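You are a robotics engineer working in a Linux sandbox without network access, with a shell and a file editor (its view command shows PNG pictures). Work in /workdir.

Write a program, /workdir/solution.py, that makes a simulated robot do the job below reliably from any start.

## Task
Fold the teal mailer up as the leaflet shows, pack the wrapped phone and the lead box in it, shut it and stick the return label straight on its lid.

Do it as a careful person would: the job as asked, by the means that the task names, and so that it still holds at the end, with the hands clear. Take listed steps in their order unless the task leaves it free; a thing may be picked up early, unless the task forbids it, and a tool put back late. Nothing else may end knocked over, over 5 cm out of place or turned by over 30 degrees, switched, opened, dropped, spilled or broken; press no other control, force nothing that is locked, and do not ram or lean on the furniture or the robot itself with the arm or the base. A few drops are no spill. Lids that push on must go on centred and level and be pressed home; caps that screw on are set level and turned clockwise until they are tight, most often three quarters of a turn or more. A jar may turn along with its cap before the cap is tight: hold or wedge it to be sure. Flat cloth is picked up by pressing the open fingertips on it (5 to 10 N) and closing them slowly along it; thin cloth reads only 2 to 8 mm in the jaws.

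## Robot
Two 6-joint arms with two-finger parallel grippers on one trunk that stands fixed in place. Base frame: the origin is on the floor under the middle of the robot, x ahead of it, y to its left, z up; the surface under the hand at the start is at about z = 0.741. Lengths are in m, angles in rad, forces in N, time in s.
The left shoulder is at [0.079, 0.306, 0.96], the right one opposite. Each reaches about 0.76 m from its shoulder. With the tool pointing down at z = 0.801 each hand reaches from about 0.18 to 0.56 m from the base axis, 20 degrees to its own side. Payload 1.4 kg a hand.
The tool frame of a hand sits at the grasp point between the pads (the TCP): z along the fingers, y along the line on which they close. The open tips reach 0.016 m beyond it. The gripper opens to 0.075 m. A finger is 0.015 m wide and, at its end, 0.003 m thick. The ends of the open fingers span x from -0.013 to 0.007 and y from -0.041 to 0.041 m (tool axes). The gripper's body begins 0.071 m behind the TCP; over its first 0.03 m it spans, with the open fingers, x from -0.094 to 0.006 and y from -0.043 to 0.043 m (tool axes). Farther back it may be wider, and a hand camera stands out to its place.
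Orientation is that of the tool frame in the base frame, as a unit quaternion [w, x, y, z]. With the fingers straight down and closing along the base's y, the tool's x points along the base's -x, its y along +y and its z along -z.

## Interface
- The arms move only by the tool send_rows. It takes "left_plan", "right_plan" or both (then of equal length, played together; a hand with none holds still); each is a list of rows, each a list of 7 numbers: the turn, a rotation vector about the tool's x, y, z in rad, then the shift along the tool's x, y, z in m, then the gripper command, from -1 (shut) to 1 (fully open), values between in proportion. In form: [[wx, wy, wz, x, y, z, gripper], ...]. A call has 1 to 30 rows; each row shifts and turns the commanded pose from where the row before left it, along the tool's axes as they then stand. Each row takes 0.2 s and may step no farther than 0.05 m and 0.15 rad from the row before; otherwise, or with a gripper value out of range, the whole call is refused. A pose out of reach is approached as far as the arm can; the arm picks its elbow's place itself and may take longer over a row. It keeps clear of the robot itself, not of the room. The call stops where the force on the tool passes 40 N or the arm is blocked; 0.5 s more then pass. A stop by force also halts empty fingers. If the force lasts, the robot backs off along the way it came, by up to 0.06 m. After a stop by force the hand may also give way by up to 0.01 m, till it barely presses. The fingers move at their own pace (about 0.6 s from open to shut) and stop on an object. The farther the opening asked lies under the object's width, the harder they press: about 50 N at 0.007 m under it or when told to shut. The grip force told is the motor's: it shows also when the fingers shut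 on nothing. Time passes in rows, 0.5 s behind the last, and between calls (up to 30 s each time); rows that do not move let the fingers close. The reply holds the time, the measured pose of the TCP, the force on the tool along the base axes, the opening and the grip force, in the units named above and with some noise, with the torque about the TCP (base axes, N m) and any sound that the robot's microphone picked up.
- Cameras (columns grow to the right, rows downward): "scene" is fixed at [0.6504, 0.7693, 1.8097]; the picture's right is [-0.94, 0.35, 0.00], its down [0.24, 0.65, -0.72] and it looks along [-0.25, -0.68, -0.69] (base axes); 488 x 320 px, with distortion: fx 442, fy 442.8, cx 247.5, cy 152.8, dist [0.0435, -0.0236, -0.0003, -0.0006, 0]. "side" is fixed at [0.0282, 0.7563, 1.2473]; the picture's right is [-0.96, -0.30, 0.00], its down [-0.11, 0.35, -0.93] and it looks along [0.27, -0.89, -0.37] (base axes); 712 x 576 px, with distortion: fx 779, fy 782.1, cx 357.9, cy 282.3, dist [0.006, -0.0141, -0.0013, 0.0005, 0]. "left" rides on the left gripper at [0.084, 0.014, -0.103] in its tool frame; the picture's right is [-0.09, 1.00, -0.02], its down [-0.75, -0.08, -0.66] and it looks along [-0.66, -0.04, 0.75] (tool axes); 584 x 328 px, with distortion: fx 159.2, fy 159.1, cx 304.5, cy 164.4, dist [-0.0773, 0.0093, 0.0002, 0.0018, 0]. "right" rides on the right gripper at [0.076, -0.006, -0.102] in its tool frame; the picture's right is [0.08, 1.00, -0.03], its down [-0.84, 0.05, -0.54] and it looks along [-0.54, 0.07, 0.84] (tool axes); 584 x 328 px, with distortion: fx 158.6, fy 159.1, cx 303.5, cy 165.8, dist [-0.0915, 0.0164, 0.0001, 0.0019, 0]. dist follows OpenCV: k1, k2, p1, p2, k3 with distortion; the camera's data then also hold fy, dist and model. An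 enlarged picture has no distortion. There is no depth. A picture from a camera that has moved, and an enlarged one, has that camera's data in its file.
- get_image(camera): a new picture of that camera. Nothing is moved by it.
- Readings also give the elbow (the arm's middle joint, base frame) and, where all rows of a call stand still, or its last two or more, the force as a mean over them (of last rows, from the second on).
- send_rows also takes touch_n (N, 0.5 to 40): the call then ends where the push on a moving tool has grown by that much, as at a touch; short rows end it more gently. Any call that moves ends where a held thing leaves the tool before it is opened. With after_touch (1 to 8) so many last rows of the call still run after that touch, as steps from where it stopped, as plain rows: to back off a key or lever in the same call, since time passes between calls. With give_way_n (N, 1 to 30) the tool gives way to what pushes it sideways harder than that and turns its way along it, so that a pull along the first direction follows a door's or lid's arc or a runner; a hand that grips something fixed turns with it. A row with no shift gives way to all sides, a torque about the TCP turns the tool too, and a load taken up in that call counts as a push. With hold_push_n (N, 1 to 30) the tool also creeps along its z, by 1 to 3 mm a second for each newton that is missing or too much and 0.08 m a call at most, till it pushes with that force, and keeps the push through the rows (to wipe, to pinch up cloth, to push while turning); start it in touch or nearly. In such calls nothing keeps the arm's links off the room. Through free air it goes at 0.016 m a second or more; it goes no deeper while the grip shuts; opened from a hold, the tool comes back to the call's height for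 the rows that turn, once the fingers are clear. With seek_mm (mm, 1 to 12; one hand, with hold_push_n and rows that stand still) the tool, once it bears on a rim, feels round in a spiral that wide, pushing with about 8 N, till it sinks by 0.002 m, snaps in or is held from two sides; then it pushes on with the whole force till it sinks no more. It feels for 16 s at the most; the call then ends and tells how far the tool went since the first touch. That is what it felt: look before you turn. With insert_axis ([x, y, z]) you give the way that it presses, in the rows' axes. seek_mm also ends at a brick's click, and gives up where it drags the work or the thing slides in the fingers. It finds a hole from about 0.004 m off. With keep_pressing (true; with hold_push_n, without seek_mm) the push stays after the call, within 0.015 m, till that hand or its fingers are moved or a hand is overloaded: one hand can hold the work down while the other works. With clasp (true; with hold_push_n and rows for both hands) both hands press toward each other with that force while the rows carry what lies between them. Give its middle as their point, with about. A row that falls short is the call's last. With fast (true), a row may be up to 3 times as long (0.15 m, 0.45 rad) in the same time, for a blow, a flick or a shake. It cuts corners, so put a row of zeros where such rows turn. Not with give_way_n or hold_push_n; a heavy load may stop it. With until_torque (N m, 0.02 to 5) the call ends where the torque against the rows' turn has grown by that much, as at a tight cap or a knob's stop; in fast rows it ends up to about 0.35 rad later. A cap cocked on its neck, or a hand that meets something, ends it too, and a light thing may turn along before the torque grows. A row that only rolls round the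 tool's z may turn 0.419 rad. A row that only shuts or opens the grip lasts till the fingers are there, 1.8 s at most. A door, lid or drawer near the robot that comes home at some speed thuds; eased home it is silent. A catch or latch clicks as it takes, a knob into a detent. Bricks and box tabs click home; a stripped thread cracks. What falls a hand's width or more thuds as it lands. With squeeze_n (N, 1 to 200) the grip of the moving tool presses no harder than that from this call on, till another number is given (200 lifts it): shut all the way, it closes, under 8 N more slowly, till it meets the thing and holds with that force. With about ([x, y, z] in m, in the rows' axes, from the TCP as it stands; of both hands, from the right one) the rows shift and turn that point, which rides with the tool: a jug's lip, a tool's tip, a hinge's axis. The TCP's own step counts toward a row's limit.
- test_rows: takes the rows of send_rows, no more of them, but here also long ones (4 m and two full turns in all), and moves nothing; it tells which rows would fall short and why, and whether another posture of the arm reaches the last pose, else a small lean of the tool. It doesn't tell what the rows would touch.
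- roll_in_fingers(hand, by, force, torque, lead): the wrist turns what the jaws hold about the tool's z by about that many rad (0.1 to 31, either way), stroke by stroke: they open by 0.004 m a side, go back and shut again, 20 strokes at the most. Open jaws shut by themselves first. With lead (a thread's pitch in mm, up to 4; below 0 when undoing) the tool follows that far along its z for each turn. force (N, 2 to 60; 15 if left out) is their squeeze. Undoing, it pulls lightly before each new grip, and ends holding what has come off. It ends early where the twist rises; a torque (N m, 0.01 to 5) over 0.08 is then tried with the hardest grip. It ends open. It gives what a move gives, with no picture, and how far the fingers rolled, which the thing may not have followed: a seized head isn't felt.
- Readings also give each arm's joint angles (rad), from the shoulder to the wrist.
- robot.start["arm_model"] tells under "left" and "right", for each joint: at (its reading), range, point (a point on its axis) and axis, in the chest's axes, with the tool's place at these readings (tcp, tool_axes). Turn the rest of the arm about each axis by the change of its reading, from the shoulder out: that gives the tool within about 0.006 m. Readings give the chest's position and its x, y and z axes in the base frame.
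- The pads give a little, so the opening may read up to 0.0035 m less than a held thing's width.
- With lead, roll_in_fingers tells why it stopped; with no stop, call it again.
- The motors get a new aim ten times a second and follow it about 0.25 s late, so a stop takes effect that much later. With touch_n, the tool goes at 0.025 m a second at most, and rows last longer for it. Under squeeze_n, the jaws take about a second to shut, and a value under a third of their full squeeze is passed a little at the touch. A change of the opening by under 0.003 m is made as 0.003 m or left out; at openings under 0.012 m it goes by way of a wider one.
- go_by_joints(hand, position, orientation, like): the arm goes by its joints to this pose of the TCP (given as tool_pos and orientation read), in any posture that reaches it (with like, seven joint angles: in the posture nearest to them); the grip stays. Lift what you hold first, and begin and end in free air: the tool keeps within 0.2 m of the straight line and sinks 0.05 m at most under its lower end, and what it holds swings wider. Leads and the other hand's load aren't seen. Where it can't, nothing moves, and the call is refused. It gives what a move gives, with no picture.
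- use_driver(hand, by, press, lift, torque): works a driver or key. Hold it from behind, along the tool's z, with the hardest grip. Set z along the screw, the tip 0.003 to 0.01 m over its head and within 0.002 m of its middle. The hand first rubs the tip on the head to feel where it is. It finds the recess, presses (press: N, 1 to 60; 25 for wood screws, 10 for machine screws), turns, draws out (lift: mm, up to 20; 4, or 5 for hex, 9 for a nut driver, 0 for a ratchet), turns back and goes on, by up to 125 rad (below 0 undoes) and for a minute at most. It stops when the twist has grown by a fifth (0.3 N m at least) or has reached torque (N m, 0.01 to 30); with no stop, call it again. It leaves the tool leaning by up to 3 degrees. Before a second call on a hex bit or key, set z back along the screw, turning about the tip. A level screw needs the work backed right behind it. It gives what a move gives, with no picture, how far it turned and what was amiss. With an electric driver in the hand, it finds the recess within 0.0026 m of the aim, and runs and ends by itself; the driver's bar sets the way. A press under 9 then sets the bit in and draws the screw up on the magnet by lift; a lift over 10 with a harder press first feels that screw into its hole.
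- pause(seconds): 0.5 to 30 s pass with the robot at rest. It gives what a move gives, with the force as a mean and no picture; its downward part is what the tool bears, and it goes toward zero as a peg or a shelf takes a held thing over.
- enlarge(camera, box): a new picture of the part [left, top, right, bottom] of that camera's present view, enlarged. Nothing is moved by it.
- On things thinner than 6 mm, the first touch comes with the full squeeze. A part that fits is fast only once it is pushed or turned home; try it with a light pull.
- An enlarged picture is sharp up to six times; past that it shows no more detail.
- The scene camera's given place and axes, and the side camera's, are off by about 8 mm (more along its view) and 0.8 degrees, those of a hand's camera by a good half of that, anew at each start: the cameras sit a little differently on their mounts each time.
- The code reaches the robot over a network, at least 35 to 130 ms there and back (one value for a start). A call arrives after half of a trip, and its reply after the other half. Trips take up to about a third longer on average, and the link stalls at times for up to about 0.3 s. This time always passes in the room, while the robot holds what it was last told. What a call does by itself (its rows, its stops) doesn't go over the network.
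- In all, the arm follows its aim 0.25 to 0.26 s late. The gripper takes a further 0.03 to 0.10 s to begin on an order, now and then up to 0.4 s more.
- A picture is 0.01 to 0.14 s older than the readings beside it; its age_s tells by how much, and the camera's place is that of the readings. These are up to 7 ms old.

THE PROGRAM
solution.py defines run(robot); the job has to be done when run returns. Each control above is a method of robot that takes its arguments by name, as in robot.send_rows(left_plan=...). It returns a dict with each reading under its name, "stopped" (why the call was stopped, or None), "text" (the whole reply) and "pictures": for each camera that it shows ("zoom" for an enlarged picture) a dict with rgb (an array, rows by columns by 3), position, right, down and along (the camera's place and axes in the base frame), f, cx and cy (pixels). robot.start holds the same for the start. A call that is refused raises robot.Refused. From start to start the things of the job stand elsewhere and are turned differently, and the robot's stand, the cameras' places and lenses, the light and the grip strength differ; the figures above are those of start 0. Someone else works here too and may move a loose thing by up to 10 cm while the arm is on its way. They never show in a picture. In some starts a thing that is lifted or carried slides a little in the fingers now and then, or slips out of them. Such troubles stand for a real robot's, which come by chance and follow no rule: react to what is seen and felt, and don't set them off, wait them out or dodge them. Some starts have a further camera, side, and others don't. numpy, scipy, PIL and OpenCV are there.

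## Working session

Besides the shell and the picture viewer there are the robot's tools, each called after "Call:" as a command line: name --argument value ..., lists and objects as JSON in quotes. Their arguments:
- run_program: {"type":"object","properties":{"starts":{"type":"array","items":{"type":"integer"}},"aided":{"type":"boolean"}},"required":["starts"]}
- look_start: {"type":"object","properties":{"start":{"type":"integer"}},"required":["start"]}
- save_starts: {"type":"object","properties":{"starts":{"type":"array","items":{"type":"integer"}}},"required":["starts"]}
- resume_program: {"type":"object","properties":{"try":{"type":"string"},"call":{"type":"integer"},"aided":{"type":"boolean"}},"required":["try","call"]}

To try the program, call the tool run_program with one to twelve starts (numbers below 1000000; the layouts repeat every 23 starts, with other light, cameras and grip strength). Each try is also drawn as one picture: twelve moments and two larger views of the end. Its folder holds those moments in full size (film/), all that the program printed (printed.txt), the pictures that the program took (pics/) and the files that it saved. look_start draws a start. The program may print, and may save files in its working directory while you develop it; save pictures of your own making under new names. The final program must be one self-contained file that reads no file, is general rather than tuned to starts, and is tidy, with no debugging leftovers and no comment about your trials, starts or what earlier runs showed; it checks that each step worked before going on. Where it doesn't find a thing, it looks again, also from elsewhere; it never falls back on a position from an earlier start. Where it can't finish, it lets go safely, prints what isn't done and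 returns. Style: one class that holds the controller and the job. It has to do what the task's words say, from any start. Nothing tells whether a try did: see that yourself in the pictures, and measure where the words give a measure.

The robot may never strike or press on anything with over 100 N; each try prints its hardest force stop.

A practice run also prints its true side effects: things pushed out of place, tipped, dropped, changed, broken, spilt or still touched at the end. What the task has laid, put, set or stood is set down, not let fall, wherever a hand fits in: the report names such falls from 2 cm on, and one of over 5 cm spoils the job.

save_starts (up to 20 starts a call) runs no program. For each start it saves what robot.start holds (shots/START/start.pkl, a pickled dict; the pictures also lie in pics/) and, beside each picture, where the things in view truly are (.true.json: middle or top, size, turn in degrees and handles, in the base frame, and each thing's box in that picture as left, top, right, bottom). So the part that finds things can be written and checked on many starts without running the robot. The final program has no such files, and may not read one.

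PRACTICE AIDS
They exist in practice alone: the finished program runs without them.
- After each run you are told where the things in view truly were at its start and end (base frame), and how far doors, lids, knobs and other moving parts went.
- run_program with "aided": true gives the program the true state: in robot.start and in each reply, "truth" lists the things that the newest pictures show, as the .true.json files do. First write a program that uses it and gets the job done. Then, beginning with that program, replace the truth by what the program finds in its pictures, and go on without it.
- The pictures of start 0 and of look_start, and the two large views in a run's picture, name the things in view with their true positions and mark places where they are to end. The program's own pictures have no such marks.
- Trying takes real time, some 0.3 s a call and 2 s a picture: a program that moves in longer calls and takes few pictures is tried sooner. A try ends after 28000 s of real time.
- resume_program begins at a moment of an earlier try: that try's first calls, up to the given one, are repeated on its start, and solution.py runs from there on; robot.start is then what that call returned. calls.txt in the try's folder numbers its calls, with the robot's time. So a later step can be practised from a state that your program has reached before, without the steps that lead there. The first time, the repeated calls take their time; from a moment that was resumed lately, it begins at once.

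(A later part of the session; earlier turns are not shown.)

```bash
cd /workdir; ls; ls src dev; wc -l src/*.py; cat src/build.py; cat src/a_head.py
```

```text
dev
pics
runs
shots
solution.py
src
start0
view
dev:
L
c1.py
c2.py
cal_006_start13.pkl
cal_006_start14.pkl
core0.py
core1.py
e1.py
e2.py
e3.py
e4.py
e5.py
e6.py
e7.py
e8.py
f1.py
geo.py
last.sh
lay.py
mont.py
r1.py
r2.py
r3.py
summ.py
util.py
vis0.py

src:
a_head.py
b_ctl.py
build.py
c_see.py
d_things.py
dev.py
lib.py
off.py
tfind.py
x_exp.py
   272 src/a_head.py
   234 src/b_ctl.py
    15 src/build.py
   249 src/c_see.py
   135 src/d_things.py
    81 src/dev.py
   951 src/lib.py
     9 src/off.py
    11 src/tfind.py
    61 src/x_exp.py
  2018 total
#!/usr/bin/env python3
# build.py stage1,stage2 [resume: runprefix(es) checkpointname] ; env KEEP=1 saves all views
import sys,glob,os,pickle,zlib,base64
os.chdir('/workdir/src')
src=''.join(open(f).read() for f in sorted(glob.glob('[a-z]_*.py')))
res=''
if len(sys.argv)>2:
    cks=[]
    for p in sys.argv[2].split(','):
        for f in sorted(glob.glob(f'/workdir/runs/{p}*/ck_{sys.argv[3]}.pkl')):
            cks.append(pickle.load(open(f,'rb')));print(f.split('/')[3],'call',cks[-1]['n'])
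    res=base64.b64encode(zlib.compress(pickle.dumps(cks))).decode()
open('/workdir/solution.py','w').write(src+open('dev.py').read()+f"STAGES={sys.argv[1].split(',')!r}\nKEEP={os.environ.get('KEEP','')!r}\nRESUME={res!r}\n")
open('/workdir/src/lib.py','w').write(src)
compile(open('/workdir/solution.py').read(),'solution.py','exec')
"""Fold the teal mailer, pack it, shut it and stick the return label on its lid.

Lengths are in mm and angles in degrees, except joint angles and rotation vectors (rad).
The mailer's frame lies in the middle of its base: u to the right, v toward the lid, w up.
A hand's pose is that of the point between its fingertips.
"""
from collections import namedtuple
from itertools import product
from types import SimpleNamespace

import cv2
import numpy as np
from numpy.linalg import inv, norm
from scipy.optimize import least_squares
from scipy.spatial.transform import Rotation

# ---------------------------------------------------------------- geometry


def sin(degrees):
    return np.sin(np.radians(degrees))


def cos(degrees):
    return np.cos(np.radians(degrees))


def rot(vector):
    return cv2.Rodrigues(np.array(vector, float))[0]


def log(matrix):
    return Rotation.from_matrix(matrix).as_rotvec()


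def rx(degrees):
    return rot([np.radians(degrees), 0, 0])


def ry(degrees):
    return rot([0, np.radians(degrees), 0])


def rz(degrees):
    return rot([0, 0, np.radians(degrees)])


def pose(place=(0, 0, 0), axes=np.eye(3)):
    frame = np.eye(4)
    frame[:3, :3], frame[:3, 3] = axes, place
    return frame


def twist(six):
    return pose(six[:3], rot(six[3:6]))


def untwist(frame):
    return np.r_[frame[:3, 3], log(frame[:3, :3])]


def apply(frame, points):
    return np.asarray(points, float) @ frame[:3, :3].T + frame[:3, 3]


def squared(axes):
    """The rotation nearest to three rounded axes."""
    left, _, right = np.linalg.svd(np.array(axes, float).T)
    return left @ right


def heading(frame):
    return np.degrees(np.arctan2(frame[1, 0], frame[0, 0]))


def wrap(degrees, period=360):
    return (degrees + period / 2) % period - period / 2


def blend(first, second, share):
    turn = log(first[:3, :3].T @ second[:3, :3])
    return pose(first[:3, 3] + share * (second - first)[:3, 3], first[:3, :3] @ rot(share * turn))


def raised(frame, height):
    return pose((0, 0, height)) @ frame


def lattice(low, high, spacing):
    return np.array(list(product(*[np.linspace(a, b, 1 + int(np.ceil((b - a) / spacing))) for a, b in zip(low, high)])))


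def clearance(points, top, size):
    """How far points stay from a cuboid that is given by the pose of its top; below 0 inside it."""
    beyond = abs(apply(inv(top), points) + (0, 0, size[2] / 2)) - np.divide(size, 2)
    return (norm(np.maximum(beyond, 0), axis=1) + np.minimum(beyond.max(1), 0)).min()


def footprint(top, size):
    return apply(top, lattice((-size[0] / 2, -size[1] / 2, -size[2]), (size[0] / 2, size[1] / 2, -size[2]), 15))


# ---------------------------------------------------------------- the robot

HANDS = ("left", "right")
SIDE = {"left": -1, "right": 1}
OTHER = {"left": "right", "right": "left"}
JOINTS = [0, 1, 3, 4, 5, 6]
TIP = pose((0, 0, 16))
WRIST = (-44, 0, -182)
OPEN = 75
TRUNK_FRONT = 165
STRETCHED = 0.55  # the elbow's angle where the arm is all but straight
DOWN = np.array([[0., -1, 0], [-1, 0, 0], [0, 0, -1]])  # in u, v, w: the camera toward the robot
STIFFNESS = np.array([80, 80, 80, 10, 10, 10]) * 1e3  # N mm / rad
DEAD_BAND = np.array([7, 19, 13, 12, 14, 13]) * 1e-3  # rad by which friction holds a joint back
LAG = np.array([0, 0, 0, 0.45, 0.45, 0.45])  # rows by which the wrist trails the other joints
LINK_MASS = np.array([1.47, 0.98, 0.47, 0.4, 0.6])
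# Usual size of an arm's errors: joint zeros, sag per N m, gear scale, backlash, camera mount.
ERROR_SIZE = np.array([[0.03] * 6, [0.003] * 3 + [0.02] * 3, [0.008] * 6, [0.002] * 6,
                       [4] * 3 + [0.008] * 3])

FINGER = [(0, -6, 2.3), (-14, -18, 4.5), (-28, -30, 6.7), (-47, -47, 14), (-61, -70, 20), (-70, -98, 24)]  # z, x, thickness
HAND_BODY = np.vstack([lattice((-98, -41, -108), (6, 41, -86), 25), lattice((-70, -26, -210), (-18, 26, -130), 26),
                       lattice((70, -25, -150), (103, 25, -112), 40)])

Aim = namedtuple("Aim", "pose gap push", defaults=(None, (0, 0, 0)))
View = namedtuple("View", "pose f centre rgb teal")

# ---------------------------------------------------------------- the mailer

CARD = 0.75  # half the card's thickness
Panel = namedtuple("Panel", "parent hinge outward outline")


def cut_blank():
    """The panels of the flat blank, parents first."""
    def across(half):
        return half + [(-u, v) for u, v in half[::-1]]

    def along(half):
        return half + [(u, -v) for u, v in half[::-1]]

    ear = [(88.5, 58.5), (135.8, 58.5), (140, 62.6), (140, 96.5), (114.8, 110.5), (88.5, 112.2)]
    wing = [(82.5, 116.6), (91, 117.7), (99.3, 121.5), (107.5, 128.1), (115.7, 136.9), (124, 148.6),
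            (132.3, 162.6), (132.3, 201.3), (82.5, 219.3)]
    front = [(88.5, -56), (88.5, -113.6), (10.5, -113.6), (9, -108.5), (5.2, -104.5), (1, -103.2)]
    tuck = [(78.3, 224), (78.3, 255), (76.8, 263.3), (72.6, 270.1), (65.7, 274.7), (57.5, 276.3)]
    panels = {
        "base": Panel(None, (0, 0), (0, 0), across([(90.8, -56), (90.8, 56)])),
        "front wall": Panel("base", (0, -56), (0, -1), across(front)),
        "back wall": Panel("base", (0, 56), (0, 1), across([(88.5, 56), (88.5, 114)])),
        "lid": Panel("back wall", (0, 114), (0, 1), across([(82.5, 114), (82.5, 224)])),
        "tuck flap": Panel("lid", (0, 224), (0, 1), across(tuck))}
    for side, sign in SIDE.items():
        for name, parent, outline in (
                ("front ear", "front wall", [(u, -v) for u, v in ear]),
                ("back ear", "back wall", ear),
                ("lid wing", "lid", wing),
                ("outer wall", "base", along([(90.8, 56.7), (148.7, 56.7)])),
                ("wall top", side + " outer wall", along([(148.7, 53.8), (153.6, 53.8)])),
                ("inner wall", side + " wall top", along([(153.6, 53.5), (209.4, 50.5)]))):
            outline = [(sign * u, v) for u, v in outline]
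            panels[f"{side} {name}"] = Panel(parent, outline[0], (sign, 0), outline)
    return panels


PANELS = cut_blank()
NAMES = list(PANELS)


def panel_frames(folds):
    """For each panel, the motion that takes it from the flat blank to where the folds put it."""
    frames = {None: np.eye(4)}
    for name, panel in PANELS.items():
        turn = rot(np.radians(folds.get(name, 0)) * np.array([panel.outward[1], -panel.outward[0], 0]))
        hinge = np.array([*panel.hinge, 0])
        frames[name] = frames[panel.parent] @ pose(hinge - turn @ hinge, turn)
    return np.array([frames[name] for name in NAMES])


def hangs_on(name, other):
    return name is not None and (name == other or hangs_on(PANELS[name].parent, other))


def draw_blank():
    chart = np.full((1200, 1200), 255, np.uint8)
    for index, panel in enumerate(PANELS.values()):
        cv2.fillPoly(chart, [np.int32(np.round(np.array(panel.outline) * 2 + 600))], index)
    return chart


CHART = draw_blank()
CARRIES = np.array([[hangs_on(name, other) for name in NAMES] for other in NAMES])


def panel_at(points):
    """The index of the panel at points of the flat blank, 255 beside it."""
    cell = np.clip(points[..., :2] * 2 + 600.5, 0, 1199).astype(int)
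    return CHART[cell[..., 1], cell[..., 0]]


def sample_edges(spacing=5):
    """Points on the panels' outlines: place, tangent, outward normal, panel, hinge (0 if cut)."""
    rows = []
    for index, panel in enumerate(PANELS.values()):
        corners = np.c_[panel.outline, np.zeros(len(panel.outline))]
        sense = np.sign(cv2.contourArea(np.float32(panel.outline), True))
        for start, end in zip(corners, np.roll(corners, -1, 0)):
            count = int(norm(end - start) / spacing)
            for k in range(count):
                place = start + (end - start) * (k + 0.5) / count
                tangent = (end - start) / norm(end - start)
                outward = sense * np.cross(tangent, [0, 0, 1])
                beyond = int(panel_at(place + outward))
                rows.append((place, tangent, outward, index, 0 if beyond == 255 else max(index, beyond)))
    return SimpleNamespace(**dict(zip(("place", "tangent", "outward", "panel", "hinge"),
                                      map(np.array, zip(*rows)))))


EDGES = sample_edges()


# ---------------------------------------------------------------- the loose things


def closing(image, size):
    return cv2.morphologyEx(image, cv2.MORPH_CLOSE, cv2.getStructuringElement(cv2.MORPH_ELLIPSE, (size, size)))


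def pink(rgb):
    redness = (rgb[..., 0] - rgb[..., 1]) / (rgb[..., 0] + rgb[..., 1] + 60)
    redness -= np.median(np.r_[0, redness[(rgb.min(2) > 60) & (abs(redness) < 0.1)]])
    return closing(np.uint8(redness > 0.6 * np.median(np.r_[0.15, redness[redness > 0.1]])), 25)


def printed(rgb):
    """Where there is print with something pale all round it."""
    paper = closing(rgb, 13) + 10
    level = paper[..., :2].min(2)
    even = cv2.erode(level, np.ones((7, 7))) > 0.8 * cv2.dilate(level, np.ones((7, 7)))
    pale = (level > 70) & (level > 0.72 * paper[..., :2].max(2))
    return closing(np.uint8(even & pale & (rgb[..., 0] + 10 < 0.92 * paper[..., 0])), 7)


# A thing is known by a mark on its top: a test for the mark's pixels, and the mark's length and width.
Thing = namedtuple("Thing", "name size mark mark_size squeeze")
PHONE = Thing("wrapped phone", (138, 58, 17), pink, (138, 61), 20)
LEAD_BOX = Thing("lead box", (85, 45, 20), printed, (58, 17), 8)
LABEL = Thing("return label", (90, 60, 74), printed, (78, 50), 15)
# Where a hand looks for things from: x, y to its own side, height, lean out, lean back, roll.
LOOKOUTS = [(340, 270, 170, 10, 12, 0), (430, 300, 170, 12, 0, 90), (450, 250, 170, 0, 20, 20),
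            (400, 400, 190, 0, 0, 90), (320, 330, 130, -5, -5, 30), (330, 210, 130, 15, 0, 60)]


class Unfinished(Exception):
    """A step of the job could not be done."""


class Packer:
    """The controller of both arms, their sight, and the job."""

    def __init__(self, robot):
        self.robot = robot
        self.reply = robot.start
        self.arms = {}
        for hand in HANDS:
            self.set_up_arm(hand)
        self.box = pose((360, -40, 741), rz(-90))
        self.folds = dict.fromkeys(NAMES, 0.0)
        self.places = {}
```

```bash
cd /workdir; cat src/b_ctl.py
```

```text
    # ------------------------------------------------------------ kinematics

    def set_up_arm(self, hand):
        model = self.reply["arm_model"][hand]
        chest = np.array(self.reply["chest position"])
        axes = np.array(model["axis"])[JOINTS]
        camera = self.robot.get_image(camera=hand)["pictures"][hand]
        self.arms[hand] = SimpleNamespace(
            zero=np.array(model["at"])[JOINTS], limits=np.array(model["range"])[JOINTS].T,
            points=1e3 * (np.array(model["point"])[JOINTS] + chest), axes=axes / norm(axes, axis=1)[:, None],
            tool=pose(1e3 * (model["tcp"] + chest), squared(model["tool_axes"])) @ TIP,
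            mount=inv(self.read_pose(hand)) @ self.camera_pose(camera),
            lens=(camera["f"], np.array([camera["cx"], camera["cy"]]), np.array(camera["rgb"].shape[1::-1])),
            errors=np.zeros((5, 6)), base=np.eye(4), gap=OPEN)
        self.resync(hand)

    def read_pose(self, hand):
        w, x, y, z = self.reply[hand + "_orientation"]
        axes = Rotation.from_quat([x, y, z, w]).as_matrix()
        return pose(1e3 * np.array(self.reply[hand + "_tool_pos"]), axes) @ TIP

    def read_joints(self, hand):
        return np.array(self.reply[hand + "_joint angles"])[JOINTS]

    def resync(self, hand):
        """Take the arm's measured state as the commanded one, as the robot does after a stop."""
        arm = self.arms[hand]
        arm.command, arm.joints = self.read_pose(hand), self.read_joints(hand)
        arm.sense, arm.push = np.zeros(6), np.zeros(3)
        arm.goal = self.tip(hand)

    def chain(self, hand, joints):
        """The pose of an ideal arm's hand, and a point and the direction of each joint's axis."""
        arm = self.arms[hand]
        turn, shift, points, axes = np.eye(3), np.zeros(3), np.zeros((6, 3)), np.zeros((6, 3))
        for i in range(6):
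            points[i], axes[i] = turn @ arm.points[i] + shift, turn @ arm.axes[i]
            turn = turn @ rot(arm.axes[i] * (joints[i] - arm.zero[i]))
            shift = points[i] - turn @ arm.points[i]
        return pose(shift, turn) @ arm.tool, points, axes

    def jacobian(self, hand, joints):
        frame, points, axes = self.chain(hand, joints)
        return np.vstack([np.cross(axes, frame[:3, 3] - points).T, axes.T])

    def error_terms(self, hand, joints, sense):
        """What the joints' errors are proportional to: one, load, travel, way of the last move."""
        frame, points, axes = self.chain(hand, joints)
        centres = np.vstack([(points[1:-1] + points[2:]) / 2, apply(frame, (-40, 0, -106))])
        load = np.zeros(6)
        for i in range(1, 6):
            moment = LINK_MASS[i - 1:] @ (centres[i - 1:] - points[i])
            load[i] = 9.81e-3 * (axes[i, 1] * moment[0] - axes[i, 0] * moment[1])
        return np.array([np.ones(6), load, joints - self.arms[hand].zero, sense])

    def tip(self, hand, joints=None):
        """Where the hand truly is at these joint readings (the present ones if left out)."""
        arm = self.arms[hand]
        joints = self.read_joints(hand) if joints is None else joints
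        offsets = (arm.errors[:4] * self.error_terms(hand, joints, arm.sense)).sum(0)
        return arm.base @ self.chain(hand, joints + offsets)[0]

    def rough_joints(self, hand, goal):
        mirror = np.array([1, SIDE[hand], 1])
        wrist = mirror * (apply(goal, WRIST) - self.arms[hand].points[0])
        swing = np.arctan2(wrist[1], wrist[0])
        x, _, z = (mirror * goal[:3, :3].T) @ rot([0, 0, swing])
        pitch = np.arctan2(z[0], -z[2])
        level = -np.array([np.cos(pitch), 0, np.sin(pitch)])
        return [swing, 0.4, 2, np.pi - 2.4 - pitch, np.arccos(z[1]), np.arctan2(x @ np.cross(z, level), x @ level)]

    def solve(self, hand, goal, joints=None):
        """Joint readings that put the hand at a pose; at a joint's limit the orientation gives way."""
        arm = self.arms[hand]
        low, high = arm.limits[0] + 0.05, arm.limits[1] - 0.05
        joints = np.clip(self.rough_joints(hand, goal) if joints is None else joints, low, high)
        weight = np.array([1, 1, 1, 30, 30, 30])
        for _ in range(30):
            now = self.tip(hand, joints)
            miss = weight * np.r_[(goal - now)[:3, 3], log(goal[:3, :3] @ now[:3, :3].T)]
            slope = weight[:, None] * self.jacobian(hand, joints)
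            for _ in range(2):
                step = np.linalg.solve(slope.T @ slope + np.eye(6), slope.T @ miss)
                slope = slope * ~((joints <= low) & (step < 0) | (joints >= high) & (step > 0))
            joints = np.clip(joints + step / max(1, abs(step).max() / 0.4), low, high)
            if abs(step).max() < 1e-3:
                break
        return joints

    @staticmethod
    def bulk(aim):
        """Points on a hand's fingers, body and camera."""
        fingers = [(x, side * (aim.gap / 2 + y), z) for z, edge, thick in FINGER
                   for x in (6, edge / 2, edge) for y in (0, thick) for side in (-1, 1)]
        return apply(aim.pose, np.vstack([fingers, HAND_BODY]))

    def shortfall(self, hand, goal):
        """By how many mm plus degrees a pose lies beyond easy reach, or too near the robot's trunk."""
        joints = self.solve(hand, goal)
        miss = untwist(inv(goal) @ self.tip(hand, joints))
        cramped = max(0, TRUNK_FRONT - apply(goal, HAND_BODY)[:, 0].min())
        return norm(miss[:3]) + np.degrees(norm(miss[3:]) + max(0, STRETCHED - joints[2])) + cramped

    # ------------------------------------------------------------ motion

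    def move(self, hand, *aims, speed=100):
        return self.move_both({hand: aims}, speed)

    def move_both(self, paths, speed=100):
        """Take hands through aims on straight lines, in step; False if the robot stopped on the way."""
        tracks = {hand: [] for hand in paths}
        for aims in zip(*paths.values()):
            legs = {hand: aim if isinstance(aim, Aim) else Aim(aim) for hand, aim in zip(paths, aims)}
            count = max(self.row_count(hand, aim, speed) for hand, aim in legs.items())
            for hand, aim in legs.items():
                tracks[hand] += self.track(hand, aim, count)
        return self.send({hand: self.commands(hand, track) for hand, track in tracks.items()})

    def row_count(self, hand, aim, speed):
        arm = self.arms[hand]
        change = untwist(inv(arm.goal) @ aim.pose)
        closing = 0 if aim.gap is None else abs(aim.gap - arm.gap)
        return int(np.ceil(max(0.5, norm(change[:3]) / (0.2 * speed), closing / min(20, 0.4 * speed),
                               norm(change[3:]) / min(0.13, 0.05 + speed / 2500), norm(aim.push - arm.push) / 4)))

    def track(self, hand, aim, count):
        """Joints, their step, the extra command against friction and load, and the gap, row by row."""
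        arm = self.arms[hand]
        start, first = arm.goal, arm.joints
        gap = arm.gap if aim.gap is None else aim.gap
        wide = norm(log(start[:3, :3].T @ aim.pose[:3, :3])) > 1.2
        last = self.solve(hand, aim.pose) if wide else None
        rows = []
        for share in np.arange(1, count + 1) / count:
            goal = blend(start, aim.pose, share)
            if wide and share < 1:
                goal[:3, :3] = self.tip(hand, first + share * (last - first))[:3, :3]
            step = self.solve(hand, goal, arm.joints) - arm.joints if not np.allclose(start, aim.pose) else np.zeros(6)
            arm.joints = arm.joints + step
            if norm((self.tip(hand, arm.joints) - goal)[:3, 3]) > 25:
                raise Unfinished(f"a place is out of the {hand} arm's reach")
            arm.sense = np.clip(arm.sense + np.clip(step / 0.0015, -1.2, 1.2), -1, 1)
            push = arm.push + share * (aim.push - arm.push)
            extra = arm.sense * DEAD_BAND + push @ self.jacobian(hand, arm.joints)[:3] / STIFFNESS
            rows.append((arm.joints, step, extra, arm.gap + share * (gap - arm.gap)))
        arm.goal, arm.gap, arm.push = aim.pose, gap, np.array(aim.push, float)
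        return rows

    def commands(self, hand, track):
        """Commanded joints and gaps; the wrist is led by its lag, and each call is eased out."""
        rows = []
        for k, (joints, step, extra, gap) in enumerate(track):
            if k == len(track) - 1 or len(rows) % 30 == 28:
                rows += [(joints + extra - (0.3 - LAG * 2 / 3) * step, gap), (joints + extra, gap)]
            else:
                rows.append((joints + extra + LAG * (step + track[k + 1][1]) / 2, gap))
        return rows

    def send(self, plans):
        """Play commanded joints and gaps as rows."""
        rows = {hand: [] for hand in plans}
        for steps in zip(*plans.values()):
            ends = {}
            for hand, (joints, _) in zip(plans, steps):
                low, high = self.arms[hand].limits
                ends[hand] = self.chain(hand, np.clip(joints, low + 0.015, high - 0.015))[0] @ inv(TIP)
            starts = {hand: self.arms[hand].command @ inv(TIP) for hand in plans}
            changes = [untwist(inv(starts[hand]) @ ends[hand]) for hand in plans]
            parts = 1 + int(max(max(norm(c[:3]) / 49, norm(c[3:]) / 0.149) for c in changes))
            for hand, (_, gap) in zip(plans, steps):
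                stops = [blend(starts[hand], ends[hand], k / parts) for k in range(parts + 1)]
                for before, after in zip(stops, stops[1:]):
                    change = untwist(inv(before) @ after)
                    rows[hand].append(np.r_[change[3:], change[:3] / 1e3, 2 * gap / OPEN - 1].clip(-1, 1).tolist())
                self.arms[hand].command = ends[hand] @ TIP
        for k in range(0, max(map(len, rows.values())), 30):
            self.reply = self.robot.send_rows(**{hand + "_plan": rows[hand][k:k + 30] for hand in plans})
            if self.reply["stopped"]:
                for hand in plans:
                    self.resync(hand)
                return False
        return True

    def settle(self, hand, tolerance=1.2):
        """Work off what friction has left between a free hand and its goal."""
        arm = self.arms[hand]
        trim = np.zeros(6)
        for _ in range(4):
            miss = arm.joints - self.read_joints(hand)
            if norm(self.jacobian(hand, arm.joints)[:3] @ miss) < tolerance:
                break
            sense = np.where(abs(miss) > 0.002, np.sign(miss), arm.sense)
            trim = np.where(sense == arm.sense, trim + 0.8 * miss * (abs(miss) > 0.002), 0)
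            arm.sense = sense
            self.send({hand: [(arm.joints + sense * DEAD_BAND + trim, arm.gap)] * 2})

    def grip(self, hand, gap):
        arm = self.arms[hand]
        return self.move(hand, Aim(arm.goal, gap, arm.push))

    def limit_squeeze(self, hand, force):
        row = [0] * 6 + [2 * self.arms[hand].gap / OPEN - 1]
        self.reply = self.robot.send_rows(**{hand + "_plan": [row]}, squeeze_n=force)

    def opening(self, hand):
        return 1e3 * self.reply[hand + "_finger_gap"]

    def wait(self, seconds):
        self.reply = self.robot.pause(seconds=seconds)

    def at(self, hand, u, v, w, out=0, back=0, roll=0, gap=0, finger=0, push=(0, 0, 0)):
        """An aim in the mailer's frame, mirrored for the left hand, so that u runs to the hand's own side.

        The wrist leans by `out` to that side and by `back` toward the front; `roll` turns the camera
        to that side. The place is that of the outer (finger 1) or inner (-1) pad's end, or of their middle.
        """
        sign = SIDE[hand]
        frame = self.box @ pose((sign * u, v, w), ry(sign * out) @ rx(back) @ rz(sign * roll) @ DOWN)
        return Aim(frame @ pose((0, sign * finger * gap / 2, 0)), gap,
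                   self.box[:3, :3] @ np.multiply(push, (sign, 1, 1)))

    def fly(self, hand, aim, height):
        """Go up to a height over the table, across, and down to an aim."""
        start, level = self.arms[hand].goal, self.box[2, 3] + height
        over = [raised(frame, max(0, level - frame[2, 3])) for frame in (start, aim.pose)]
        return self.move(hand, over[0], Aim(over[1], aim.gap), aim, speed=200)

    def rest_pose(self, hand):
        sign = SIDE[hand]
        return pose((330, -30 - 290 * sign, self.box[2, 3] + 210), rz(-90) @ ry(20 * sign) @ rx(10) @ DOWN)

    def park(self, hand):
        self.fly(hand, Aim(self.rest_pose(hand)), 180)
```

```bash
cd /workdir; cat src/c_see.py src/d_things.py
```

```text
    # ------------------------------------------------------------ sight

    @staticmethod
    def camera_pose(picture):
        return pose(1e3 * np.array(picture["position"]), squared([picture[k] for k in ("right", "down", "along")]))

    def eye(self, hand):
        arm = self.arms[hand]
        return self.tip(hand) @ arm.mount @ twist(arm.errors[4])

    def view(self, hand, points=None):
        """An undistorted picture from a hand's camera, enlarged to hold the given points."""
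        f, centre, size = self.arms[hand].lens
        middle, half = size / 2, size / 2
        if points is not None:
            seen = apply(inv(self.eye(hand)), points)
            pixels = np.clip(f * seen[:, :2] / np.maximum(seen[:, 2:], 10) + centre, 0, size)
            half = size * np.clip(((np.ptp(pixels, axis=0) / 2 + 12) / size).max(), 0.1, 0.5)
            middle = np.clip((pixels.min(0) + pixels.max(0)) / 2, half, size - half)
        box = np.round(np.r_[middle - half, middle + half]).astype(int).tolist()
        picture = self.robot.enlarge(camera=hand, box=box)["pictures"]["zoom"]
        rgb = cv2.GaussianBlur(picture["rgb"].astype(np.float32), (0, 0), 0.7)
        return View(self.eye(hand), picture["f"], np.array([picture["cx"], picture["cy"]]), rgb,
                    rgb @ np.float32([-1.25, 0.5, 0.5]))

    @staticmethod
    def project(view, points):
        seen = apply(inv(view.pose), points)
        return view.f * seen[..., :2] / np.maximum(seen[..., 2:], 1) + view.centre

    @staticmethod
    def sample(image, pixels, outside=np.nan):
        """An image's values at an array of pixels."""
        grid = np.float32(pixels).reshape(-1, pixels.shape[-2], 2)
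        values = cv2.remap(image, grid, None, cv2.INTER_LINEAR, borderValue=(outside,) * 3)
        return values.reshape(pixels.shape[:-1] + image.shape[2:])

    @staticmethod
    def teal_mask(view):
        return view.teal > 5 + 0.2 * view.rgb[..., 1:].mean(2)

    def outline(self, names=NAMES, box=None, folds=None):
        """Points along the edges of some of the mailer's panels."""
        chosen = np.isin(EDGES.panel, [NAMES.index(name) for name in names])
        frames = ((self.box if box is None else box) @ panel_frames(self.folds if folds is None else folds))
        frames = frames[EDGES.panel[chosen]]
        return np.einsum("nij,nj->ni", frames[:, :3, :3], EDGES.place[chosen]) + frames[:, :3, 3]

    def visible_edges(self, view, box, folds):
        """The edge points that a view should show: places, pixels, outward normals there, panels."""
        frames = box @ panel_frames(folds)
        back = inv(frames)
        eyes = (back @ view.pose[:, 3])[:, :3]
        face = np.sign(eyes[EDGES.panel, 2])
        bent = np.array([folds[name] for name in NAMES])[EDGES.hinge] > 35
        broad = abs(eyes[EDGES.panel, 2]) > 0.15 * norm(eyes[EDGES.panel] - EDGES.place, axis=1)
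        keep = broad & ((EDGES.hinge == 0) | bent & (face < 0))
        panel = EDGES.panel[keep]
        axes = frames[panel, :3, :3]
        place, tangent, outward = (np.einsum("nij,nj->ni", axes, vectors[keep])
                                   for vectors in (EDGES.place, EDGES.tangent, EDGES.outward))
        place += frames[panel, :3, 3] + CARD * face[keep, None] * axes[:, :, 2]
        local = place @ back[:, :3, :3].transpose(0, 2, 1) + back[:, None, :3, 3]
        share = eyes[:, None, 2] / (eyes[:, None, 2] - local[..., 2] + 1e-9)
        pierced = panel_at(eyes[:, None] + share[..., None] * (local - eyes[:, None]))
        hidden = ((share > 0) & (share < 0.997) & (pierced == np.arange(len(NAMES))[:, None])).any(0)
        pixel = self.project(view, place)
        normal = (self.project(view, place + tangent) - pixel)[:, ::-1] * (1, -1)
        normal *= np.sign(((self.project(view, place + outward) - pixel) * normal).sum(1))[:, None]
        normal /= norm(normal, axis=1)[:, None] + 1e-9
        keep = ~hidden & (pixel > 3).all(1) & (pixel < np.array(view.teal.shape[::-1]) - 4).all(1)
        return place[keep], pixel[keep], normal[keep], panel[keep]

    def edge_strength(self, view, pixel, normal, reach):
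        """How much the picture looks like a teal panel's edge at offsets along the normals."""
        offsets = np.arange(-reach - 2, reach + 2.01, 0.5)
        line = pixel[:, None] + offsets[:, None] * normal[:, None]
        aside = normal[:, None, ::-1] * (1.5, -1.5)
        teal = sum(self.sample(view.teal, line + k * aside) for k in (-1, 0, 1)) / 3
        inside = teal[:, :-8]
        drop = (teal[:, 2:-6] + teal[:, 3:-5] - teal[:, 5:-3] - teal[:, 6:-2]) / 2
        strength = np.nan_to_num(np.maximum(drop, -0.5 * drop))
        return offsets[4:-4], strength, np.nan_to_num(inside)

    def fit(self, views, box, folds, hinges=(), slack=(15, 15, 1, 0.002, 0.002, 0.1), reaches=(16, 10, 6, 4, 3)):
        """Pull the mailer's pose and some of its folds onto the edges in the views."""
        spread = np.r_[slack, [10] * len(hinges)]
        total, folds = np.zeros(len(spread)), dict(folds)
        result = SimpleNamespace(box=box, folds=folds, count=0, share=0, information=None)
        for reach in reaches:
            matches = [self.match_edges(view, box, folds, hinges, reach) for view in views]
            slope, miss, found = (np.concatenate(part) for part in zip(*matches))
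            if found.sum() < 15:
                return result
            step = np.zeros(len(spread))
            for width in (1, 0.5, 0.25, 0.2):
                weight = found / (1 + ((miss - slope @ step) / (width * reach)) ** 2) ** 2
                information = slope.T @ (slope * weight[:, None])
                step = np.linalg.solve(information + np.diag(spread ** -2.0),
                                       slope.T @ (weight * miss) - total / spread ** 2)
            total += step
            box = box @ twist(step)
            for name, change in zip(hinges, step[6:]):
                folds[name] += change
        close = found & (abs(miss - slope @ step) < 1.5)
        return SimpleNamespace(box=box, folds=folds, count=close.sum(), share=close.mean(), information=information)

    def match_edges(self, view, box, folds, hinges, reach):
        """For each visible edge point: its pixel's rates of change, the offset of its edge, whether one was found."""
        place, pixel, normal, panel = self.visible_edges(view, box, folds)
        if not len(place):
            return np.zeros((0, 6 + len(hinges))), np.zeros(0), np.zeros(0, bool)
        offsets, strength, inside = self.edge_strength(view, pixel, normal, reach)
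        peak = (strength[:, 1:-1] >= strength[:, :-2]) & (strength[:, 1:-1] > strength[:, 2:])
        contrast = (strength / (abs(inside) + 15) * (inside > 6))[:, 1:-1] * peak
        best = (np.minimum(contrast, 0.3) * (1 - 0.5 * abs(offsets[1:-1]) / reach)).argmax(1)
        rows = np.arange(len(best))
        before, top, after = (strength[rows, best + k] for k in range(3))
        miss = offsets[best + 1] + np.clip(0.25 * (before - after) / np.minimum(before - 2 * top + after, -1e-6), -1, 1)
        motions = [np.broadcast_to(axis, place.shape) for axis in box[:3, :3].T]
        motions += [np.cross(axis, place - box[:3, 3]) for axis in box[:3, :3].T]
        frames = box @ panel_frames(folds)
        for name in hinges:
            index, (_, hinge, outward, _) = NAMES.index(name), PANELS[name]
            axis = np.radians(frames[index, :3, :3] @ (outward[1], -outward[0], 0))
            motions.append(np.cross(axis, place - apply(frames[index], (*hinge, 0))) * CARRIES[index, panel, None])
        moved = self.project(view, place + 1e-4 * np.array(motions))
        return 1e4 * ((moved - pixel) * normal).sum(2).T, miss, contrast[rows, best] > 0.07

    def search(self, views, box, reach, turn):
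        """The place near a pose where the mailer, folded as it is, best covers the teal in the views."""
        grid = np.array(list(product(np.arange(-205, 210, 15), np.arange(-110, 280, 15), [0])), float)
        grid = grid[panel_at(grid) < 255]
        frames = panel_frames(self.folds)[panel_at(grid)]
        skin = np.einsum("nij,nj->ni", frames[:, :3, :3], grid) + frames[:, :3, 3]
        masks = [np.float32(np.where(self.teal_mask(view), 1, 0.5 * (view.rgb.max(2) < 60))) for view in views]
        for _ in range(3):
            shifts = np.array(list(product(*[np.linspace(-reach, reach, 13)] * 2, [0])))
            options = []
            for angle in np.linspace(-turn, turn, 11):
                turned = box @ pose(axes=rz(angle))
                points = apply(turned, skin) + shifts[:, None]
                cover = sum(self.sample(mask, self.project(view, points), 0.5).mean(1)
                            for view, mask in zip(views, masks))
                options.append((cover.max(), pose(shifts[cover.argmax()]) @ turned))
            box = max(options, key=lambda option: option[0])[1]
            reach, turn = reach / 4, turn / 3.5
        return box

    def scan(self, views, name, low, high):
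        """The fold of one hinge, within a range, that the views support best."""
        angles, scores = np.arange(low, high + 1, 2.0), []
        for angle in angles:
            score = 0
            for view in views:
                _, pixel, normal, panel = self.visible_edges(view, self.box, {**self.folds, name: angle})
                mine = CARRIES[NAMES.index(name), panel]
                if mine.any():
                    _, strength, inside = self.edge_strength(view, pixel[mine], normal[mine], 3)
                    score += (np.minimum((strength / (abs(inside) + 15) * (inside > 6)).max(1), 0.2) - 0.07).sum()
            scores.append(score)
        return angles[np.convolve(scores, [1, 2, 1], "same").argmax()]

    def look(self, ranges=None, hands=HANDS):
        """Find the mailer anew, and the folds of the hinges for which ranges are given."""
        ranges = ranges or {}
        extremes = [{**self.folds, **{name: span[k] for name, span in ranges.items()}} for k in (0, 1)]
        points = np.vstack([self.outline(folds=folds) for folds in extremes])
        views = [self.view(hand, points) for hand in hands]
        self.interpret(views, ranges)

    def interpret(self, views, ranges):
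        self.folds.update({name: np.mean(span) for name, span in ranges.items()})
        loose = [name for name in NAMES if self.folds[name] > 8 and name not in ranges]
        found = self.fit(views, self.box, self.folds, loose + list(ranges))
        self.box = self.level(found.box)
        for name, span in ranges.items():
            self.folds[name] = self.scan(views, name, *span)
        found = self.fit(views, self.box, self.folds, loose + list(ranges), reaches=(8, 5, 3))
        self.box, self.folds = self.level(found.box), found.folds
        return found

    def level(self, box):
        return pose((*box[:2, 3], self.box[2, 3]), rz(heading(box)))

    # ------------------------------------------------------------ calibration

    def sight_blank(self, hand, guess):
        """The flat blank's pose as one hand's camera sees it, with what is needed to calibrate by it."""
        view = self.view(hand, apply(guess, 1.25 * EDGES.place))
        slack = (50, 50, 50, 0.1, 0.1, 0.2)
        found = self.fit([view], guess, self.folds, slack=slack, reaches=(30, 20, 12, 8, 5, 3, 3))
        if found.share < 0.6:
            again = self.fit([view], self.search([view], guess, 130, 40), self.folds, slack=slack,
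                             reaches=(30, 20, 12, 8, 5, 3, 3))
            found = max(found, again, key=lambda result: result.count)
        if found.count < 100 or found.share < 0.45:
            return None
        joints = self.read_joints(hand)
        noise = 0.3 * inv(found.information) + np.diag([0.3] * 3 + [0.001] * 3) ** 2
        return SimpleNamespace(box=found.box, seen=inv(view.pose) @ found.box, joints=joints,
                               terms=self.error_terms(hand, joints, self.arms[hand].sense),
                               weight=np.linalg.cholesky(inv(noise)).T)

    def fit_errors(self, hand, sights):
        """The arm's errors and the blank's pose that explain the sights best, and each sight's misfit."""
        arm = self.arms[hand]

        def unpack(x):
            return x[:30].reshape(5, 6) * ERROR_SIZE, self.box @ twist(x[30:] * (50, 50, 50, 0.003, 0.003, 0.2))

        def misfits(x):
            errors, box = unpack(x)
            mount = arm.mount @ twist(errors[4])
            eyes = [self.chain(hand, s.joints + (errors[:4] * s.terms).sum(0))[0] @ mount for s in sights]
            return np.array([s.weight @ untwist(inv(eye @ s.seen) @ box) for eye, s in zip(eyes, sights)])

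        x = np.zeros(36)
        for loss in ("linear", "soft_l1"):
            x = least_squares(lambda x: np.r_[misfits(x).ravel(), x], x, loss=loss, f_scale=3, max_nfev=6).x
        return (*unpack(x), np.sqrt((misfits(x) ** 2).mean(1)))

    def calibrate(self):
        """Find the blank, and each arm's errors from views of it in many postures."""
        self.move_both({hand: [self.rest_pose(hand)] for hand in HANDS}, 200)
        self.box = self.search([self.view(hand) for hand in HANDS], self.box, 240, 70)
        postures = [(130, 60, 150, 20, 0, 0), (190, 20, 75, 10, 0, 30), (60, 40, 110, -5, 5, 0),
                    (0, 70, 130, 10, 30, -15), (70, 110, 150, 35, 25, 10), (60, 50, 100, 55, 10, 0),
                    (150, 70, 80, 50, -15, 20), (60, 70, 140, 35, -20, 70), (120, 60, 90, 10, 0, 95),
                    (40, 40, 150, 10, 30, 80), (110, 20, 90, 25, 45, 60), (170, 60, 170, 25, 10, 40)]
        blanks = {}
        for hand in HANDS:
            sign, sights = SIDE[hand], []
            anchor = np.array([np.clip(self.box[0, 3], 320, 420), np.clip(self.box[1, 3], -80, 30), self.box[2, 3]])
            for k, (u, v, w, out, back, roll) in enumerate(postures):
                axes = rz(-90) @ ry(sign * out) @ rx(back) @ rz(sign * roll) @ DOWN
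                goal = pose(anchor + (v, -sign * u, w), axes)
                self.move(hand, Aim(goal, 0), goal, speed=200)
                sight = self.sight_blank(hand, sights[-1].box if sights else self.box)
                sights += [sight] if sight else []
            self.park(hand)
            self.arms[hand].errors, blanks[hand], misfit = self.fit_errors(hand, sights)
            self.note("cal", hand, len(sights), misfit.round(1), untwist(blanks[hand]).round(3))
        middle = blend(blanks["left"], blanks["right"], 0.5)
        self.box = pose(middle[:3, 3], rz(heading(middle)))
        for hand, arm in self.arms.items():
            arm.base = self.box @ inv(blanks[hand])
            arm.goal = self.tip(hand, arm.joints)


    # ------------------------------------------------------------ loose things

    def spot(self, view, thing, around, half):
        """Poses of whatever looks like a thing's top, in a square around a point at that height."""
        steps = np.arange(-half, half + 1.0)
        grid = np.dstack([*np.meshgrid(steps, steps), np.zeros((len(steps),) * 2)]) + around
        rgb = cv2.GaussianBlur(self.sample(view.rgb, self.project(view, grid), 0), (0, 0), 0.7)
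        mask = cv2.morphologyEx(thing.mark(rgb), cv2.MORPH_OPEN, np.ones((3, 3), np.uint8))
        found = []
        for contour in cv2.findContours(mask, cv2.RETR_LIST, cv2.CHAIN_APPROX_SIMPLE)[0]:
            middle, size, angle = cv2.minAreaRect(contour)
            misfit = (abs(np.sort(size)[::-1] - thing.mark_size) / np.sqrt(thing.mark_size)).max()
            if misfit < 1.7 and -cv2.contourArea(contour, True) > 0.55 * np.prod(size):
                place = around + np.r_[np.subtract(middle, half), 0]
                found.append((misfit, pose(place, rz(angle + 90 * (size[1] > size[0])))))
        return [top for _, top in sorted(found, key=lambda pair: pair[0])]

    def survey(self, hand, things):
        """Look from one place after another till each thing has shown twice at the same spot."""
        sightings = {thing: [] for thing in things}
        for looker, (x, y, height, out, back, roll) in product((hand, OTHER[hand]), LOOKOUTS):
            sign, table = SIDE[looker], self.box[2, 3] - CARD
            axes = rz(-90) @ ry(sign * out) @ rx(back) @ rz(sign * roll) @ DOWN
            self.fly(looker, Aim(pose((x, -sign * y, table + height), axes), OPEN), height)
            view = self.view(looker)
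            for thing, before in list(sightings.items()):
                found = self.spot(view, thing, np.array([500, -sign * 230, table + thing.size[2]]), 340)
                again = [top for top in found if any(norm((top - old)[:2, 3]) < 14 for old in before)]
                before += found
                if again:
                    self.places[thing] = again[0]
                    del sightings[thing]
            if not sightings:
                return
        raise Unfinished("the " + " and the ".join(thing.name for thing in sightings) + " could not be found")

    def check_place(self, hand, thing):
        """Look closely at where a thing was; its shift since then, or None if it is gone."""
        old = self.places[thing]
        view = self.view(hand, apply(old, lattice((-100, -80, 0), (100, 80, 0), 100)))
        found = self.spot(view, thing, old[:3, 3], 150)
        if not found:
            return None
        turn = wrap(heading(found[0]) - heading(old), 180)
        self.places[thing] = pose(found[0][:3, 3], rz(heading(old) + turn))
        return norm((found[0] - old)[:2, 3]) + abs(turn)

    def plan_grasp(self, thing, goal):
        """The best way to carry a thing: its cost, the hand's pose against the thing, and the thing's last pose."""
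        top, options = self.places[thing], []
        other = LEAD_BOX if thing is PHONE else PHONE
        for flip, pitch, tilt in product((0, 180), (0, -15, 15, -30, 30), (0, -10, 10)):
            grasp = pose((0, 0, 5 + abs(tilt) / 3 - thing.size[2]), rz(flip) @ rx(180 + tilt) @ ry(pitch))
            cost = self.shortfall("left", top @ grasp) + abs(pitch) / 30 + abs(tilt) / 5
            if cost < 12:
                for end in (goal, goal @ pose(axes=rz(180))):
                    options.append((cost + self.shortfall("left", end @ grasp), grasp, end))
        shifted = [(cost + abs(shift) / 20, pose((shift, 0, 0)) @ grasp, end)
                   for cost, grasp, end in options for shift in (0, -15, 15, -28, 28)]
        cramped = [max(0, 8 - clearance(self.bulk(Aim(top @ grasp, thing.size[1] + 17)), self.places[other], other.size))
                   for _, grasp, _ in shifted]
        return min([(cost + tight / 2, *rest) for (cost, *rest), tight in zip(shifted, cramped)],
                   key=lambda option: option[0], default=(np.inf, None, None))

    def pull_nearer(self, thing):
        """Draw a thing that lies too far away toward the shoulder, with the fingertips on its top."""
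        top = self.places[thing]
        away = (top[:3, 3] - self.arms["left"].points[0]) * (1, 1, 0)
        bearing = np.degrees(np.arctan2(away[1], away[0]))
        spots = [pose(top[:3, 3], rz(bearing - 90) @ rx(lean) @ rz(-90) @ DOWN) for lean in range(20, 60, 5)]
        spot = min(spots, key=lambda frame: round(self.shortfall("left", raised(frame, 30))))
        shift = pose(-away / norm(away) * np.clip(norm(away) - 470, 50, 130))
        self.fly("left", Aim(raised(spot, 25), 0), 70)
        self.move("left", spot, Aim(spot, 0, (0, 0, -7)), Aim(shift @ spot, 0, (0, 0, -7)), shift @ spot,
                  raised(shift @ spot, 60), speed=50)
        self.survey("left", [thing])

    def carry(self, thing, goal, height):
        """Take a thing to a pose with the left hand, its underside passing at a height; False if that failed."""
        hand, wide = "left", thing.size[1] + 17
        for _ in range(3):
            _, grasp, end = self.plan_grasp(thing, goal)
            if grasp is None:
                self.pull_nearer(thing)
                return False
            self.fly(hand, Aim(self.places[thing] @ grasp @ pose((0, 0, -70)), OPEN), height + 50)
            shift = self.check_place(hand, thing)
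            if shift is None:
                self.survey(hand, [thing])
            elif shift < 20:
                break
        top = self.places[thing]
        self.move(hand, Aim(raised(top @ grasp, 30), wide))
        self.settle(hand, 2)
        self.move(hand, top @ grasp, speed=50)
        self.limit_squeeze(hand, thing.squeeze)
        self.grip(hand, thing.size[1] - 18)
        self.wait(0.5)
        self.note('grasp', thing.name, untwist(grasp), self.opening(hand))
        level = self.box[2, 3] + height + thing.size[2]
        path = [raised(frame @ grasp, level - frame[2, 3]) for frame in (top, end)]
        held = self.holds(hand, thing) and self.move(hand, *path, speed=120) and self.holds(hand, thing)
        if held:
            self.settle(hand, 2)
            held = self.move(hand, end @ grasp, speed=60) and self.holds(hand, thing)
        self.grip(hand, self.opening(hand) + 10 if held else wide)
        self.move(hand, self.arms[hand].goal @ pose((0, 0, -75)))
        self.grip(hand, OPEN)
        self.places[thing] = end
        if not held or self.check_place(hand, thing) is None:
            self.survey(hand, [thing])
            return False
        return True

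    def clear_away(self):
        """Set the phone and the lead box down to the left of where the mailer will be folded."""
        self.survey("left", [PHONE, LEAD_BOX])
        front, left = np.clip(self.box[0, 3] - 70, 310, 420), self.work[1, 3] + 280
        spots = lattice((front, left + 75, self.box[2, 3] - CARD), (front + 100, left + 175, self.box[2, 3] - CARD), 20)
        for _ in range(7):
            plans = []
            for thing, other in ((PHONE, LEAD_BOX), (LEAD_BOX, PHONE)):
                top = self.places[thing]
                if footprint(top, thing.size)[:, 1].min() < left - 10 or top[0, 3] > 560:
                    goals = [pose(spot + (0, 0, thing.size[2]), rz(90)) for spot in spots]
                    taken = np.vstack([footprint(self.places[other], other.size), self.outline()])
                    goal = min(goals, key=lambda goal: 20 * max(0, 35 - clearance(taken, goal, thing.size))
                               + goal[1, 3] + abs(goal[0, 3] - front - 100 * (thing is PHONE)) / 2)
                    plans.append((self.plan_grasp(thing, goal)[0] + top[0, 3] / 200, thing, goal))
            if not plans:
                return
            self.carry(*min(plans, key=lambda plan: plan[0])[1:], 35)
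            self.things()
        raise Unfinished("the phone and the lead box could not be moved off the blank")
```

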